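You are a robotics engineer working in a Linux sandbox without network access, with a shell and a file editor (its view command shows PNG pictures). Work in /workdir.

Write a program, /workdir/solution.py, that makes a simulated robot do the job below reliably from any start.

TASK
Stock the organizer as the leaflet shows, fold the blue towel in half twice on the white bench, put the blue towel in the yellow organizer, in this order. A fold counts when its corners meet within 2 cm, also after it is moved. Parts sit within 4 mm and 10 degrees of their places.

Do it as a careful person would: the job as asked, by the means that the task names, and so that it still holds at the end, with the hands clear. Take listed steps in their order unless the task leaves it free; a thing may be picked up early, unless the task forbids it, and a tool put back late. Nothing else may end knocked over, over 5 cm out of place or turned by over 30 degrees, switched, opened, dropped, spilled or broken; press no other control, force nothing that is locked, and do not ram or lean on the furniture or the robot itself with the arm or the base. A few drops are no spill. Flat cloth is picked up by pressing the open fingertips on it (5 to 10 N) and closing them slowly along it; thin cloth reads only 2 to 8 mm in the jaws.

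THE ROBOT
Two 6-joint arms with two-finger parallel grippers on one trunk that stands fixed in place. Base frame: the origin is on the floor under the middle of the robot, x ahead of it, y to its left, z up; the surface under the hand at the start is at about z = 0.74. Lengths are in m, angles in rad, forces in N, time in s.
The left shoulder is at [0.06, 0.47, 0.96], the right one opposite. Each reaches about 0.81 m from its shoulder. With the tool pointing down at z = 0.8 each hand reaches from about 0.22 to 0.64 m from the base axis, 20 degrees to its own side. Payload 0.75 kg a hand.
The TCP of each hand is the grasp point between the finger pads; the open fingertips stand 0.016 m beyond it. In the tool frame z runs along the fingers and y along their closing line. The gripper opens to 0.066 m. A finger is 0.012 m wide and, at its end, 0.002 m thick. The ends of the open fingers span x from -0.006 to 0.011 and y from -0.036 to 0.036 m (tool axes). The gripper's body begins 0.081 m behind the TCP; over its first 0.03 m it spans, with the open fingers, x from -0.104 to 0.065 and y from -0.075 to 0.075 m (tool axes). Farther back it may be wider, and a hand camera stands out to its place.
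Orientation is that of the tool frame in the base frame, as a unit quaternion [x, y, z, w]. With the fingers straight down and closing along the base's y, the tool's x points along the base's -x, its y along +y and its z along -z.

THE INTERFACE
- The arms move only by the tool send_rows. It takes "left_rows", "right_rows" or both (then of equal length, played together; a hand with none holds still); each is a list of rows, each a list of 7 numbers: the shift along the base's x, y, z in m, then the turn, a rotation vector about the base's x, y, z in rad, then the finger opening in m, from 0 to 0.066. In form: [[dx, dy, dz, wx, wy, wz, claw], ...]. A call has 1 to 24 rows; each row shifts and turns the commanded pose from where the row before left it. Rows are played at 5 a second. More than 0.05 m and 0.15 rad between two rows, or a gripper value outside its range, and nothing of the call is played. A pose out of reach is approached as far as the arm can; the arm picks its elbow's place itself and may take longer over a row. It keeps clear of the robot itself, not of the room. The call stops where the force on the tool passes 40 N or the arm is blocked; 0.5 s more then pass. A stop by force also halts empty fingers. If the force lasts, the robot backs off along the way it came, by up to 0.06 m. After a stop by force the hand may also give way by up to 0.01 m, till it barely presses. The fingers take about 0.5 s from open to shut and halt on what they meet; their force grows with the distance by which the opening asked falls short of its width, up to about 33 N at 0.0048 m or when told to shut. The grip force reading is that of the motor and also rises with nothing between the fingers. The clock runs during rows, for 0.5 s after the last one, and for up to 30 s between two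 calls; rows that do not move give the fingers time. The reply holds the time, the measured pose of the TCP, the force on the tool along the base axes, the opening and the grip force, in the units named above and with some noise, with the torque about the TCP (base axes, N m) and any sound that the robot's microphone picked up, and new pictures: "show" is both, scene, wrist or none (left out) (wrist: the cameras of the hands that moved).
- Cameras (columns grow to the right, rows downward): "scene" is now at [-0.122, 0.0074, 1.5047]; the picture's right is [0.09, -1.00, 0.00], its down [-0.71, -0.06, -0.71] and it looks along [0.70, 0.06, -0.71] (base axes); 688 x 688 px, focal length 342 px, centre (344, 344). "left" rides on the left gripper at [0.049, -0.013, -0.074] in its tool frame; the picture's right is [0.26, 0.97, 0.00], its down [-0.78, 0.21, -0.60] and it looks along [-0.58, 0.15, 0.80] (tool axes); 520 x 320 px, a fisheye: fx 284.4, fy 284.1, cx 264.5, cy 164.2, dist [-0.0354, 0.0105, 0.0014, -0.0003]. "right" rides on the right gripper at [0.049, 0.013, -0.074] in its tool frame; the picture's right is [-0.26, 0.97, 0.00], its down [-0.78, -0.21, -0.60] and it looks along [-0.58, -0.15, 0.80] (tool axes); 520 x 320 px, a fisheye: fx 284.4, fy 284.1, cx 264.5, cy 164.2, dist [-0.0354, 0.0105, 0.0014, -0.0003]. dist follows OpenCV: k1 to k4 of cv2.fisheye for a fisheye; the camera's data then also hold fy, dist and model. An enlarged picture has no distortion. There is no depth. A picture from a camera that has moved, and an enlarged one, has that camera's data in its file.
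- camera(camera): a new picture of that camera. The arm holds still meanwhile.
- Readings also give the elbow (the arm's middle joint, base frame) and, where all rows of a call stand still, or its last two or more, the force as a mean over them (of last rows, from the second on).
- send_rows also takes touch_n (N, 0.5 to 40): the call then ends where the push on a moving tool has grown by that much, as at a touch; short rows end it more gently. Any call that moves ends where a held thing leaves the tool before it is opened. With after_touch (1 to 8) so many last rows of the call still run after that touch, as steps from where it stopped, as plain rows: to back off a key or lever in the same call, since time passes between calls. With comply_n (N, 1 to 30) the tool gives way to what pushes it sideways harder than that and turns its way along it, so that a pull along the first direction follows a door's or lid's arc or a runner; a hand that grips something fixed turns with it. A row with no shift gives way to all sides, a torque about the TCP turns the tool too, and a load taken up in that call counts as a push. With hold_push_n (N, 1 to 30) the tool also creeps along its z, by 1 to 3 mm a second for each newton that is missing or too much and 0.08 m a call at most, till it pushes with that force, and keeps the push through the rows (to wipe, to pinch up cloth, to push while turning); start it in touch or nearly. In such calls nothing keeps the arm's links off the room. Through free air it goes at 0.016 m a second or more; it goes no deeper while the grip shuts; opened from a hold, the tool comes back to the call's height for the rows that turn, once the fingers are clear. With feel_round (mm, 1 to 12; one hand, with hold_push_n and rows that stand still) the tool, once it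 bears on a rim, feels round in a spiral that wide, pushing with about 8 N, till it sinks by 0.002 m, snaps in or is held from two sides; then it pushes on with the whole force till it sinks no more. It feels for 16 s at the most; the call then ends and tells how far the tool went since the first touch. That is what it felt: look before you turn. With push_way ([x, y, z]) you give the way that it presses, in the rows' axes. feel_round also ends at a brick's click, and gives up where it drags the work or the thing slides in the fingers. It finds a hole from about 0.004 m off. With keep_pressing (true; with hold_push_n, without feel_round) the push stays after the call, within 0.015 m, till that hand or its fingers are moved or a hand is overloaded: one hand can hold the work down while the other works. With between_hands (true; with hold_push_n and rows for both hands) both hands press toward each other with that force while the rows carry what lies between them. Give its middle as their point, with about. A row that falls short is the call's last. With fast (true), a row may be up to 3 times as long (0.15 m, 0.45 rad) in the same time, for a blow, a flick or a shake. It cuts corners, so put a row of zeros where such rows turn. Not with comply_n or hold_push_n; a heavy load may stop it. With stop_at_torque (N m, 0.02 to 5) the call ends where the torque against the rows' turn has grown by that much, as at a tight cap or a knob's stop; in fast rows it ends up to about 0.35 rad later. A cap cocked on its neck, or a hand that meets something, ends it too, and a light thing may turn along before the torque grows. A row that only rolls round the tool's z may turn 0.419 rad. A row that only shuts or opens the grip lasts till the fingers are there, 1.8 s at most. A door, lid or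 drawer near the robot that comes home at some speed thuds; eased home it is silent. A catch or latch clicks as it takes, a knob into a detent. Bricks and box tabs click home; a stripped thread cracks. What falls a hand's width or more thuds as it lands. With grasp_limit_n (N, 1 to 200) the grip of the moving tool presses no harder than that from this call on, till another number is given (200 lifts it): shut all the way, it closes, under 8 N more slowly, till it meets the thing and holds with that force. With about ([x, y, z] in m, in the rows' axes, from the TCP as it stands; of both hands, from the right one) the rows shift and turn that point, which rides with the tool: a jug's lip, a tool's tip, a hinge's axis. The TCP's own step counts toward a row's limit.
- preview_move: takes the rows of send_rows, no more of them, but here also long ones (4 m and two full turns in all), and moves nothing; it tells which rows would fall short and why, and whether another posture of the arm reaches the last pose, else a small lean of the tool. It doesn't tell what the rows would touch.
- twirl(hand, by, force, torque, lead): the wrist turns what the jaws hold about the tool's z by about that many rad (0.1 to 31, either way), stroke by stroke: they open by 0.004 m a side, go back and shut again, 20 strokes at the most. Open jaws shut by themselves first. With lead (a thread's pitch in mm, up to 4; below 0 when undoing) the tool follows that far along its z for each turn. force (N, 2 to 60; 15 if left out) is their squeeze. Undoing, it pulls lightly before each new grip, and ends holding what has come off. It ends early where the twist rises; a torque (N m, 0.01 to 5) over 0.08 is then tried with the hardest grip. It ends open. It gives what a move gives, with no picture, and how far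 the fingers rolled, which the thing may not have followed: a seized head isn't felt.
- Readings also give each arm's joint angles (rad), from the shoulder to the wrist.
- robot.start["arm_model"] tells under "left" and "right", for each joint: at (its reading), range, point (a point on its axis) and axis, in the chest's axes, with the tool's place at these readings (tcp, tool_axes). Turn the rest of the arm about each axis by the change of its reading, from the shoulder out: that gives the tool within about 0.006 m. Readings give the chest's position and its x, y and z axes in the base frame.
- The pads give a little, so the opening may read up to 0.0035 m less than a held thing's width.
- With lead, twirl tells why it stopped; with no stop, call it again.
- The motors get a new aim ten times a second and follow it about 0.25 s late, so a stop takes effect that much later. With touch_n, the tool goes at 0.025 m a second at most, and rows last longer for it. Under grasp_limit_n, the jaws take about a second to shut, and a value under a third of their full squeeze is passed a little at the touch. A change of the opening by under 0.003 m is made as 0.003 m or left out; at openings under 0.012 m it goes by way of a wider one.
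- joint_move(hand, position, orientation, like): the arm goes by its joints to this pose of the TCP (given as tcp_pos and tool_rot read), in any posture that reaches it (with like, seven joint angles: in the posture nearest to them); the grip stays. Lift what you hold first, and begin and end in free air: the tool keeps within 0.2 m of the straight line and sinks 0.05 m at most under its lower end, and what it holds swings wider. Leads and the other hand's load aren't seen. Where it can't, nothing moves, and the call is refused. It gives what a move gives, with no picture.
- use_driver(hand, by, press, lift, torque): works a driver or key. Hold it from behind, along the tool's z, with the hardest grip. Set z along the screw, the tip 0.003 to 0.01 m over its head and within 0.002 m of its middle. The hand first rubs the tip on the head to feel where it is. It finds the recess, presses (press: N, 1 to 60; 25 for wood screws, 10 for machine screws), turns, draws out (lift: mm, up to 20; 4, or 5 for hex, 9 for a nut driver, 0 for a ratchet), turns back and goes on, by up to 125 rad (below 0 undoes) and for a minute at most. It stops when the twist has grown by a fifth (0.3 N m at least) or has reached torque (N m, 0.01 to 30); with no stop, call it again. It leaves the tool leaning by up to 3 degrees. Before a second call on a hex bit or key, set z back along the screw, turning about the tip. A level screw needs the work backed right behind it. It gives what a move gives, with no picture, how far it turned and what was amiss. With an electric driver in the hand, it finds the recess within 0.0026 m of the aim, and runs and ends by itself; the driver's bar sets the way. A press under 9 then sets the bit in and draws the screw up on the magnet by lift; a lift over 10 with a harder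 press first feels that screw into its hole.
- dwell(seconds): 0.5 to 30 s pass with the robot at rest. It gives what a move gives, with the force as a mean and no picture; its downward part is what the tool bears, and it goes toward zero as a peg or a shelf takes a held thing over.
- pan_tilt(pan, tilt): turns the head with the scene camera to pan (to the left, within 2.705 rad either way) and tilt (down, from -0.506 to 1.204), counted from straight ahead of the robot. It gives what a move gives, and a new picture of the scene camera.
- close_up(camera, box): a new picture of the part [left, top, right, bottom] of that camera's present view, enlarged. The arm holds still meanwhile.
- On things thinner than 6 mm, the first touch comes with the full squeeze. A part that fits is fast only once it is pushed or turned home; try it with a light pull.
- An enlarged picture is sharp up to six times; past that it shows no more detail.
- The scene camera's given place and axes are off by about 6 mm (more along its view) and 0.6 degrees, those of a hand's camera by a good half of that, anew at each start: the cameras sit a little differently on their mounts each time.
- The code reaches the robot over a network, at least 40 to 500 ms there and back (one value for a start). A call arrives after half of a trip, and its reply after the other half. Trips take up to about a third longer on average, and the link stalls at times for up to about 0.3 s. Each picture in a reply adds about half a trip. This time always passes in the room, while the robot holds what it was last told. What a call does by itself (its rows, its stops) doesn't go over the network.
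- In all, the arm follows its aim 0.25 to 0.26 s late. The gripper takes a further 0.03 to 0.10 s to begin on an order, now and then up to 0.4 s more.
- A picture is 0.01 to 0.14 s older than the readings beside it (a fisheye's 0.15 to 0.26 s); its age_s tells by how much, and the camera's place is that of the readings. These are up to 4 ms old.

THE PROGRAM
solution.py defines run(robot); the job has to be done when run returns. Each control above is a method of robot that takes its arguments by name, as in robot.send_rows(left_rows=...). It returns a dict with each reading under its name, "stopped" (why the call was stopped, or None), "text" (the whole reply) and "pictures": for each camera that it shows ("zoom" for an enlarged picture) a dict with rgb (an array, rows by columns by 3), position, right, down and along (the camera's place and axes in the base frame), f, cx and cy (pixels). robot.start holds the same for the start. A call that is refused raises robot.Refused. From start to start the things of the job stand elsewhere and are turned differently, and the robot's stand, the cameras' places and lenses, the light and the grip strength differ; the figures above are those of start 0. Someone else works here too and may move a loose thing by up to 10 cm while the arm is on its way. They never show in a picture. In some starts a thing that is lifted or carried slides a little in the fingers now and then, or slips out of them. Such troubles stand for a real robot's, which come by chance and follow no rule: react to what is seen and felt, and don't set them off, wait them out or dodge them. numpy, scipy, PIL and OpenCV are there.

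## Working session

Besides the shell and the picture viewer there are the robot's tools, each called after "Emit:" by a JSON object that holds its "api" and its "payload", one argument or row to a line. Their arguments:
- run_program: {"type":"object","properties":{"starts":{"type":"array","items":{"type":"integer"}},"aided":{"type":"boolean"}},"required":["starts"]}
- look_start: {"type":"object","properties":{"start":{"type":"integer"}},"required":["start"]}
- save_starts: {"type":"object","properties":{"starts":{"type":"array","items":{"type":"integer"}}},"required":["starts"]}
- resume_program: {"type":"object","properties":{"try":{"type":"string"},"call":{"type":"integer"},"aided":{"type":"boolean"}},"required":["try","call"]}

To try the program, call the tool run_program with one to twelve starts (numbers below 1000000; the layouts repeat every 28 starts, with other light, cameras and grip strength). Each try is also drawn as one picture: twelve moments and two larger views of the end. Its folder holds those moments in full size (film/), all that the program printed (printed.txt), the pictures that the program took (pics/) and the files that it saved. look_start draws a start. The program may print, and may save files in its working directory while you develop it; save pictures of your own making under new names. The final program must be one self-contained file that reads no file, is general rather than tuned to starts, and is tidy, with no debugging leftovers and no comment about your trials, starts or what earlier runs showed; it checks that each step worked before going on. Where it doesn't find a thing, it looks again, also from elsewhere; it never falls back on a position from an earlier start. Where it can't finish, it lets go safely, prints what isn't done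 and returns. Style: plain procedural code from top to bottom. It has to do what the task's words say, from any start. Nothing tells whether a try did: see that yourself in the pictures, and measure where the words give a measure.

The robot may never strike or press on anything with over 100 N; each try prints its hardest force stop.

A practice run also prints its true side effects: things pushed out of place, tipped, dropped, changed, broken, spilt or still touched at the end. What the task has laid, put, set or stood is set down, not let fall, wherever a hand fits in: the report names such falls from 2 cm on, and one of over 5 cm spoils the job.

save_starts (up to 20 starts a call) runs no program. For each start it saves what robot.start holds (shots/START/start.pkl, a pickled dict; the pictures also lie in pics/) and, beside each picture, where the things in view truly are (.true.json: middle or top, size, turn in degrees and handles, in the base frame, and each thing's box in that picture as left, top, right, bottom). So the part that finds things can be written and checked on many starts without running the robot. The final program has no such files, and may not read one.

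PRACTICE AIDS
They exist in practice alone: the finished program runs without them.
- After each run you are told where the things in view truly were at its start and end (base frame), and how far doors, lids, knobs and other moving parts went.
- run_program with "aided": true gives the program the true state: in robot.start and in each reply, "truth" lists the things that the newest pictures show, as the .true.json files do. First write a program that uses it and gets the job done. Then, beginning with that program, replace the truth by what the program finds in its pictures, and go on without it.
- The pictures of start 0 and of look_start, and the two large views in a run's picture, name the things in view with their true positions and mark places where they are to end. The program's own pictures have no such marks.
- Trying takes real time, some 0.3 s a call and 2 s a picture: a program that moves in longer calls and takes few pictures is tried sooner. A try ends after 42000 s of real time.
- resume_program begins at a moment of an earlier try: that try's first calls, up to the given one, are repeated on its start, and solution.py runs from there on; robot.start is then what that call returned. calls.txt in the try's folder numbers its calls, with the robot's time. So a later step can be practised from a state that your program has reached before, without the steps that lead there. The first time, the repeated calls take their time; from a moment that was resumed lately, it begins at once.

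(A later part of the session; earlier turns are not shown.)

```bash
cd /workdir; cat dev/p1_core.py
```

```text
import cv2
import numpy as np
from scipy.optimize import least_squares
from scipy.spatial import cKDTree
from scipy.spatial.transform import Rotation

# ---------------------------------------------------------------- the robot and the bench

BENCH = 0.74
SHOULDER = {'left': np.array([0.06, 0.47, 0.96]), 'right': np.array([0.06, -0.47, 0.96])}
SIDE = {'left': 1, 'right': -1}
UPPER_ARM, BEND, FOREARM, HAND = np.hypot(0.0595, 0.3), np.arctan2(0.0595, 0.3), 0.3, 0.1998
REACH = 0.59                 # the farthest that the wrist is sent from the shoulder
TIP = 0.016                  # the fingertips beyond the TCP
OPEN = 0.066
DOWN = np.diag([-1.0, 1.0, -1.0])
UP = np.array([0.0, 0.0, 1.0])

# What is known of each arm (readings, friction state, calibration) and of the scene camera.
ARM = {hand: {'slack': np.zeros(6), 'grip': OPEN, 'error': np.zeros(14)} for hand in SHOULDER}
SCENE = {'error': np.zeros(6)}


class GiveUp(Exception):
    """A step can't be finished."""


# ---------------------------------------------------------------- geometry

def rot(vector):
    return Rotation.from_rotvec(vector).as_matrix()


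def rot_y(angle):
    return rot(np.multiply.outer(angle, [0, 1, 0]).reshape(-1, 3)).reshape(np.shape(angle) + (3, 3))


def rot_z(angle):
    return rot(np.multiply.outer(angle, [0, 0, 1]).reshape(-1, 3)).reshape(np.shape(angle) + (3, 3))


def norm(vectors):
    return np.linalg.norm(vectors, axis=-1)


def unit(vectors):
    return vectors / np.maximum(norm(vectors), 1e-12)[..., None]


def wrap(angle):
    return (angle + np.pi) % (2 * np.pi) - np.pi


def bearing(vector):
    return np.arctan2(vector[1], vector[0])


def heading(angle):
    return np.array([np.cos(angle), np.sin(angle)])


def at(point, z):
    return np.array([point[0], point[1], z])


def tool(yaw, tilt=0.0):
    """Fingers down, closing across the heading yaw, their tips tilted toward that heading."""
    return rot_z(yaw) @ rot_y(-tilt) @ DOWN


def turn_between(a, b):
    return Rotation.from_matrix(b @ a.T).as_rotvec()


def yaw_of(hand, pose):
    """The hand's yaw, counted so that it lies within the wrist's range round the arm's own bearing."""
    outward = bearing(pose[0] - HAND * pose[1][:, 2] - SHOULDER[hand])
    return outward + wrap(bearing(pose[1][:, 1]) - np.pi / 2 - outward)


def line(hand, start, end, step=0.035, turn=0.13):
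    """Poses between two poses, without the first, with the wrist going straight."""
    wrist, swing = start[0] - HAND * start[1][:, 2], yaw_of(hand, end) - yaw_of(hand, start)
    shift, lean = end[0] - HAND * end[1][:, 2] - wrist, turn_between(start[1], rot_z(-swing) @ end[1])
    count = max(1, int(np.ceil(max(norm(end[0] - start[0]) / step, np.hypot(swing, norm(lean)) / turn))))
    shares = np.arange(1, count + 1) / count
    turned = rot_z(swing * shares) @ rot(np.outer(shares, lean)) @ start[1]
    return list(zip(wrist + np.outer(shares, shift) + HAND * turned[..., 2], turned))


# ---------------------------------------------------------------- the arm's model

def forward(hand, q):
    upper = rot_z(q[0]) @ rot_y(q[1])
    fore = upper @ rot_y(q[2])
    axes = fore @ rot_z(q[3]) @ rot_y(q[4]) @ rot_z(q[5])
    return SHOULDER[hand] + upper @ [0.0595, 0, 0.3] + FOREARM * fore[:, 2] + HAND * axes[:, 2], axes


def inverse(hand, position, axes):
    """The joint angles for a pose, or for many."""
    wrist = position - HAND * axes[..., 2] - SHOULDER[hand]
    fold = np.arccos(np.clip((norm(wrist) ** 2 - UPPER_ARM ** 2 - FOREARM ** 2) / (2 * UPPER_ARM * FOREARM), -1, 1))
    waist = np.arctan2(wrist[..., 1], wrist[..., 0])
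    pitch = (np.arctan2(norm(wrist[..., :2]), wrist[..., 2]) + fold
             - np.arctan2(FOREARM * np.sin(fold), UPPER_ARM + FOREARM * np.cos(fold)))
    rest = np.swapaxes(rot_z(waist) @ rot_y(pitch), -1, -2) @ axes
    return np.stack([waist, pitch - fold - BEND, fold + BEND, np.arctan2(rest[..., 1, 2], rest[..., 0, 2]),
                     np.arccos(np.clip(rest[..., 2, 2], -1, 1)), np.arctan2(rest[..., 2, 1], -rest[..., 2, 0])], -1)


def reaches(hand, position, axes, reach=REACH):
    span = norm(position - HAND * axes[..., 2] - SHOULDER[hand])
    q = np.abs(inverse(hand, position, axes))
    return (0.16 < span) & (span < reach) & (q[..., 3] < 1.6) & (0.25 < q[..., 4]) & (q[..., 4] < 2.08) & (q[..., 5] < 2.9)


def joint_error(q, error):
    """How far the joints truly are from their readings: an offset each, and a sag under the arm's weight."""
    upper, fore, hand = np.sin([q[1] + BEND, q[1] + q[2], q[1] + q[2] + q[4]])
    sag = error[12:14] * [(upper + 0.7 * fore + 0.15 * hand) / 1.5 - 0.8, fore + 0.2 * hand - 1]
    return error[:6] + [0, sag[0], sag[1], 0, 0, 0]


def true_pose(hand, read, error):
    q = inverse(hand, *read)
    return forward(hand, q + joint_error(q, error))


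def read_joints(hand, pose):
    """The joint readings at which the tool truly has this pose."""
    q, error = inverse(hand, *pose), ARM[hand]['error']
    return q - joint_error(q - joint_error(q, error), error)


def lead(q, slack):
    """How far the command has to run ahead of the joints, slack being the way (-1 to 1) they last went."""
    out = UPPER_ARM * np.sin(q[1] + BEND) + FOREARM * np.sin(q[1] + q[2]) + HAND * np.sin(q[1] + q[2] + q[4])
    band = np.array([0.002, np.interp(out, [0.3, 0.4, 0.55], [0.013, 0.016, 0.02]), 0.007, 0.002, 0.002, 0.001])
    return slack * band + [0, np.interp(out, [0.35, 0.55], [0, -0.016]), 0, 0, 0, 0]


def tcp(hand):
    return true_pose(hand, ARM[hand]['read'], ARM[hand]['error'])


# ---------------------------------------------------------------- cameras

def given_camera(picture):
    camera = dict(picture, pos=np.array(picture['position']))
    camera['axes'] = np.column_stack([picture['right'], picture['down'], picture['along']])
    return camera


def scene_camera(picture, error):
    camera = given_camera(picture)
    camera.update(pos=camera['pos'] + error[:3], axes=rot(error[3:]) @ camera['axes'])
    return camera


def hand_camera(picture, hand, read, error):
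    camera = given_camera(picture)
    position, axes = true_pose(hand, read, error)
    camera.update(pos=position + axes @ ((camera['pos'] - read[0]) @ read[1] + error[6:9]),
                  axes=axes @ rot(error[9:12]) @ read[1].T @ camera['axes'])
    return camera


def lens(camera, angle):
    return 1 + sum(k * angle ** (2 * i + 2) for i, k in enumerate(camera['dist']))


def project(camera, points):
    local = (points - camera['pos']) @ camera['axes']
    if 'dist' in camera:
        radius = np.maximum(norm(local[..., :2]), 1e-9)
        angle = np.arctan2(radius, local[..., 2])
        scale = angle * lens(camera, angle) / radius
    else:
        scale = 1 / np.maximum(local[..., 2], 1e-6)
    return local[..., :2] * scale[..., None] * [camera['f'], camera.get('fy', camera['f'])] + [camera['cx'], camera['cy']]


def rays(camera, pixels):
    flat = (np.asarray(pixels) - [camera['cx'], camera['cy']]) / [camera['f'], camera.get('fy', camera['f'])]
    depth = np.ones(flat.shape[:-1])
    if 'dist' in camera:
        angle = bent = np.maximum(norm(flat), 1e-9)
        for _ in range(6):
            angle = bent / lens(camera, angle)
        depth = bent / np.tan(angle)
    return unit(np.concatenate([flat, depth[..., None]], -1)) @ camera['axes'].T


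def on_level(origin, directions, z=BENCH):
    return origin + directions * ((z - origin[2]) / np.minimum(directions[..., 2], -0.05))[..., None]


def sample(camera, points, image=None, outside=0):
    """The picture's values where these points (a grid) appear in it."""
    pixels = project(camera, points).astype(np.float32)
    return cv2.remap(camera['rgb'] if image is None else image, pixels[..., 0], pixels[..., 1], cv2.INTER_LINEAR,
                     borderValue=outside)


def level_grid(middle, half, pitch, z=BENCH):
    steps = np.arange(-half, half, pitch)
    return np.stack(np.broadcast_arrays(middle[0] + steps[:, None], middle[1] + steps[None], z), -1)


def box_around(camera, points):
    pixels = project(camera, np.asarray(points))
    size = camera['rgb'].shape[1::-1]
    low, high = np.clip(pixels.min(0), 0, np.subtract(size, 12)), np.clip(pixels.max(0), 12, size)
    return [int(low[0]), int(low[1]), int(max(high[0], low[0] + 12)), int(max(high[1], low[1] + 12))]


def scene_zoom(robot, middle, half):
    """An enlarged picture of the scene camera round a point."""
    camera = scene_camera(SCENE['picture'], SCENE['error'])
    corners = [middle + half * (a * camera['axes'][:, 0] + b * camera['axes'][:, 1]) for a in (-1, 1) for b in (-1, 1)]
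    picture = note(robot.close_up(camera='scene', box=box_around(camera, corners)))['pictures']['zoom']
    return scene_camera(picture, SCENE['error'])


def hand_view(robot, hand):
    """A picture of the hand's camera, once the arm has come to rest."""
    picture = hold_still(robot, hand, [ARM[hand]['grip']], show='wrist')['pictures'][hand]
    return hand_camera(picture, hand, ARM[hand]['read'], ARM[hand]['error'])


def mounted(camera, pose):
    """A hand's camera in the tool's axes."""
    return dict(camera, pos=(camera['pos'] - pose[0]) @ pose[1], axes=pose[1].T @ camera['axes'])


def covered(camera, clouds, margin=0):
    """The pixels that the hulls of these clouds of points cover."""
    mask = np.zeros(camera['rgb'].shape[:2], np.uint8)
    for cloud in clouds:
        cv2.fillConvexPoly(mask, cv2.convexHull(np.clip(project(camera, cloud), -2000, 3000).round().astype(np.int32)), 1)
    return cv2.dilate(mask, np.ones((2 * margin + 1,) * 2))


# ---------------------------------------------------------------- moving

def note(reply):
    for hand, arm in ARM.items():
        if hand + '_tcp_pos' in reply:
            arm['read'] = np.array(reply[hand + '_tcp_pos']), Rotation.from_quat(reply[hand + '_tool_rot']).as_matrix()
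            arm['width'] = reply[hand + '_grip_width']
            arm['force'] = np.array(reply[hand + '_wrist_force'])
    return reply


def send(robot, commands, grips, **options):
    """Plays each hand's list of command poses, the first of which is where its command stands."""
    rows = {hand: [] for hand in commands}
    for k in range(1, len(next(iter(commands.values())))):
        steps = {hand: np.r_[poses[k][0] - poses[k - 1][0], turn_between(poses[k - 1][1], poses[k][1])]
                 for hand, poses in commands.items()}
        parts = int(max(max(norm(s[:3]) / 0.049, norm(s[3:]) / 0.147) for s in steps.values()) / (3 if 'fast' in options else 1)) + 1
        if 'fast' in options and parts > 1: log('      SPLIT row', parts, [mm(s) for s in steps.values()])  #dev
        for hand, step in steps.items():
            rows[hand] += [[*map(float, step / parts), float(grips[hand][k - 1])]] * parts
    count = len(next(iter(rows.values())))
    for first in range(0, count, 24):
        asked = {hand + '_rows': rows[hand][first:first + 24] for hand in rows}
        asked.update({name: value for name, value in options.items() if name != 'show' or first + 24 >= count})
        reply = note(robot.send_rows(**asked))
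        for hand in rows:
            ARM[hand]['grip'] = asked[hand + '_rows'][-1][6]
        if reply['stopped']:
            break
    return reply


def follow(robot, paths, grip=None, **options):
    """Moves each hand through its true poses, with the command leading the joints by their friction."""
    count = max(map(len, paths.values()))
    commands, grips = {}, {}
    for hand, path in paths.items():
        arm = ARM[hand]
        q = inverse(hand, *arm['read'])
        commands[hand] = [forward(hand, q + lead(q, arm['slack']))]
        for pose in path + path[-1:] * (count - len(path)):
            before, q = q, read_joints(hand, pose)
            arm['slack'] = np.clip(arm['slack'] + (q - before) / 0.0015, -1, 1)
            commands[hand].append(forward(hand, q + lead(q, arm['slack'])))
        grips[hand] = np.broadcast_to(arm['grip'] if grip is None else grip, count)
    return send(robot, commands, grips, **options)


def move(robot, hand, position, axes, step=0.035, **options):
    return follow(robot, {hand: line(hand, tcp(hand), (np.array(position, float), axes), step)}, **options)


def move_through(robot, hand, poses, step=0.035, **options):
    path = [tcp(hand)]
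    for pose in poses:
        path += line(hand, path[-1], pose, step)
    return follow(robot, {hand: path[1:]}, **options)


def settle(robot, hand, position, axes, within=0.0015, tries=3):
    """Corrects what is left of a move."""
    for _ in range(tries):
        if norm(tcp(hand)[0] - position) < within:
            break
        move(robot, hand, position, axes)


def hold_still(robot, hand, grips, **options):
    """Rows that move only the fingers."""
    still = [ARM[hand]['read']] * (len(grips) + 1)
    return send(robot, {hand: still}, {hand: grips}, **options)


def parked(hand):
    """A pose in which the arm hides nothing of the bench from the scene camera."""
    return np.array([0.22, 0.72 * SIDE[hand], 1.02]), tool(0.7 * SIDE[hand])


# ---------------------------------------------------------------- calibration on the bench's scratches

def scratches(camera, middle, half):
    """The scratches near a point: for each its ray in the camera's axes, then numbers for its shade and direction."""
    grid = level_grid(middle, half, 0.001)
    colour = cv2.GaussianBlur(sample(camera, grid).astype(np.float32), (0, 0), 0.8) + 1
    grey = colour.mean(2)
    bare = (np.ptp(colour, axis=2) < 0.33 * colour.max(2)) & (colour[..., 2] < 1.12 * colour[..., 0]) & (grey > 20)
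    if bare.sum() < 1000:
        return np.zeros((0, 6))
    bare &= grey > 0.42 * np.percentile(grey[bare], 85)
    bare &= camera['pos'][2] - BENCH > 0.5 * norm(grid - camera['pos'])
    bare = cv2.erode(bare.astype(np.uint8), np.ones((7, 7)))
    contrast = np.log((grey + 0.5) / (cv2.medianBlur(np.clip(grey, 0, 255).astype(np.uint8), 17) + 1.0))
    found = []
    for shade, least in ((-1, 0.055), (1, 0.045)):
        count, labels, stats, _ = cv2.connectedComponentsWithStats((shade * contrast > least).astype(np.uint8))
        for label in np.flatnonzero((stats[:, 4] >= 10) & (stats[:, 4] < 250)):
            left, top, width, height = stats[label, :4]
            cells = tuple(np.add(np.nonzero(labels[top:top + height, left:left + width] == label), [[top], [left]]))
            weights = shade * contrast[cells]
            if not bare[cells].all() or weights.max() < 1.5 * least:
                continue
            spread, ways = np.linalg.eigh(np.cov(grid[cells][:, :2].T, aweights=weights))
            if spread[0] < 0.0016 ** 2:
                ray = unit((weights @ grid[cells] / weights.sum() - camera['pos']) @ camera['axes'])
                length = min(np.sqrt(12 * spread[1]), 0.015)
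                found.append([*ray, 0.05 * shade, *(0.8 * length * heading(2 * bearing(ways[:, 1])))])
    return np.array(found).reshape(-1, 6)


def laid_out(camera, marks):
    """The scratches' places on the bench, followed by their shades and directions."""
    return np.column_stack([on_level(camera['pos'], marks[:, :3] @ camera['axes'].T)[:, :2], marks[:, 3:]])


def finger_mask(pictures):
    """What stays dark in all of a hand's pictures."""
    grey = np.percentile([picture['rgb'].max(2) for picture in pictures], 70, axis=0).astype(np.float32)
    dark, light = np.percentile(grey, [12, 70])
    return cv2.GaussianBlur(grey, (0, 0), 0.6) < (dark + light) / 2


FINGER_CORNERS = np.array([[0.0072, -0.0334, TIP], [0.0072, 0.0334, TIP]])


def fingertip_pixels(camera, read, mask):
    """Where the outermost corners of the open fingers are in a hand's picture."""
    pixels, tips = np.column_stack([columns, rows]), []
    for corner in FINGER_CORNERS:
        tip, back = project(camera, read[0] + np.array([corner, corner - [0.003, 0, 0.02]]) @ read[1].T)
        near = pixels[norm(pixels - tip) < 28]
        if len(near) < 20:
            return None
        height = near @ unit(tip - back)
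        tips.append(near[height > height.max() - 0.7].mean(0))
    return np.array(tips)


def rough_error(hand, views, tree):
    """The joint offsets for the turn of the hand that lays most of its scratches on the scene camera's."""
    steps = np.radians(np.arange(-7.5, 7.6, 1.5))
    turns = Rotation.from_rotvec(np.stack(np.meshgrid(steps, steps, steps), -1).reshape(-1, 3)).as_matrix()
    score = np.zeros(len(turns))
    for picture, read, marks in views:
        camera, waist = given_camera(picture), rot_z(inverse(hand, *read)[0])
        turned = waist @ turns @ waist.T
        origins = (read[0] + turned @ (camera['pos'] - read[0]))[:, None]
        ways = np.einsum('tij,nj->tni', turned @ camera['axes'], marks[:, :3])
        places = (origins + ways * (BENCH - origins[..., 2:]) / ways[..., 2:])[..., :2]
        looks = np.broadcast_to(marks[:, 3:], (len(turns), len(marks), 3))
        score += np.exp(-0.5 * (tree.query(np.concatenate([places, looks], -1))[0] / 0.008) ** 2).sum(1)
    read = views[0][1]
    waist = rot_z(inverse(hand, *read)[0])
    best = waist @ turns[np.argmax(score)] @ waist.T
    return np.r_[inverse(hand, read[0], best @ read[1]) - inverse(hand, *read), np.zeros(8)]


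def fit_errors(scene_marks, views, tips):
    """Fits the errors of the scene camera and of both arms. Returns them, and each hand's count of matches."""
    def errors(x):
        return {'scene': x[:6], 'left': x[6:20], 'right': x[20:]}

    def mapped(x):
        return laid_out(scene_camera(SCENE['picture'], x[:6]), scene_marks)

    def seen(x):
        return np.vstack([laid_out(hand_camera(picture, hand, read, errors(x)[hand]), marks)
                          for hand in ARM for picture, read, marks in views[hand]])

    def misfit(x):
        parts = [((seen(x) - mapped(x)[nearest])[matched, :2] / 0.0012).ravel(), x / usual]
        for hand in ARM:
            if tips[hand] is not None:
                picture, read, _ = views[hand][0]
                position, axes = true_pose(hand, read, errors(x)[hand])
                corners = project(hand_camera(picture, hand, read, errors(x)[hand]), position + FINGER_CORNERS @ axes.T)
                parts.append((corners - tips[hand]).ravel() / 0.8)
        return np.concatenate(parts)

    usual = np.r_[[0.006] * 3, [0.008] * 3, np.tile([0.05] * 6 + [0.003] * 3 + [0.005] * 3 + [0.01] * 2, 2)]
    tree = cKDTree(mapped(np.zeros(6)))
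    x = np.concatenate([np.zeros(6)] + [rough_error(hand, views[hand], tree) for hand in ARM])
    for gate in (0.02, 0.014, 0.01, 0.007, 0.006, 0.005):
        gaps, nearest = cKDTree(mapped(x)).query(seen(x))
        matched = gaps < gate
        x = least_squares(misfit, x, loss='soft_l1', x_scale=usual, max_nfev=6).x
    close = norm((seen(x) - mapped(x)[nearest])[:, :2]) < 0.0015
    split = sum(len(marks) for _, _, marks in views['left'])
    return errors(x), {'left': close[:split].sum(), 'right': close[split:].sum()}


# Poses (x, y, z, yaw, tilt) from which the left and the right hand look at the bench.
SURVEY = [((0.36, 0.47, 0.93, 0.0, 0.0), (0.36, -0.36, 0.95, 0.0, 0.0)),
          ((0.52, 0.55, 0.92, 0.2, 0.0), (0.44, -0.16, 0.95, 0.8, 0.0)),
          ((0.66, 0.60, 0.92, 0.3, 0.5), (0.42, 0.03, 0.94, 0.9, 0.4)),
          ((0.76, 0.52, 0.90, 0.0, 0.7), (0.38, 0.12, 0.92, 1.5, 0.55)),
          ((0.58, 0.58, 0.93, 1.0, 0.0), (0.36, -0.02, 0.96, -0.4, 0.0)),
          ((0.41, 0.60, 0.92, 1.2, 0.0), (0.32, -0.18, 0.94, 2.2, 0.0)),
          ((0.52, 0.38, 0.96, -0.2, -0.35), (0.50, -0.22, 0.95, 1.6, 0.0)),
          ((0.59, 0.42, 0.92, -0.8, 0.0), (0.62, -0.26, 0.95, 0.4, 0.35)),
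          ((0.67, 0.36, 0.94, -0.15, 0.45), (0.66, -0.42, 0.95, 0.0, 0.5)),
          ((0.52, 0.25, 0.93, 0.8, 0.0), (0.57, -0.38, 0.95, -0.8, 0.0)),
          ((0.42, 0.12, 0.94, -0.8, 0.0), (0.50, -0.38, 0.97, 0.2, -0.35)),
          ((0.42, -0.03, 0.94, -0.9, 0.4), (0.45, -0.45, 0.95, -1.4, 0.0)),
          ((0.36, 0.30, 0.93, -1.6, 0.0), (0.38, -0.30, 0.95, 1.2, 0.0))]


def calibrate(robot):
    """Finds how far the arms and the cameras are from where they are read."""
    follow(robot, {hand: line(hand, tcp(hand), parked(hand), 0.045) for hand in ARM})
    SCENE['picture'] = note(robot.pan_tilt(pan=0.08, tilt=0.85))['pictures']['scene']
    SCENE['bench'] = [scene_zoom(robot, np.array([0.55, y, BENCH]), 0.31) for y in (0.5, 0.05, -0.38)]
    scene_marks = np.vstack([scratches(camera, (0.58, y), 0.38) for camera, y in zip(SCENE['bench'], (0.5, 0.05, -0.38))])
    views = {hand: [] for hand in ARM}
    for shift in ([0, 0, 0], [-0.03, 0.04, 0.02], [-0.05, 0, 0]):
        for poses in SURVEY:
            goals = {hand: (np.add(pose[:3], shift), tool(*pose[3:])) for hand, pose in zip(ARM, poses)}
            follow(robot, {hand: line(hand, tcp(hand), goals[hand], 0.045) for hand in ARM})
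            pictures = send(robot, {hand: [ARM[hand]['read']] * 2 for hand in ARM}, {hand: [OPEN] for hand in ARM},
                            show='wrist')['pictures']
            for hand in ARM:
                camera = given_camera(pictures[hand])
                marks = scratches(camera, camera['pos'] + 0.15 * camera['axes'][:, 2], 0.36)
                views[hand].append((pictures[hand], ARM[hand]['read'], marks))
        tips = {}
        for hand in ARM:
            ARM[hand]['fingers'] = finger_mask([view[0] for view in views[hand]])
            tips[hand] = fingertip_pixels(given_camera(views[hand][0][0]), views[hand][0][1], ARM[hand]['fingers'])
        errors, matches = fit_errors(scene_marks, views, tips)
        if min(matches.values()) >= 30:
            break
    else:
        raise GiveUp('the hands could not be located over the bench')
    SCENE['error'] = errors['scene']
    SCENE['bench'] = [scene_camera(camera, SCENE['error']) for camera in SCENE['bench']]
    for hand in ARM:
        ARM[hand]['error'] = errors[hand]
        ARM[hand]['camera'] = mounted(hand_view(robot, hand), tcp(hand))
    return {hand: [hand_camera(picture, hand, read, errors[hand]) for picture, read, _ in views[hand]] for hand in ARM}
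```

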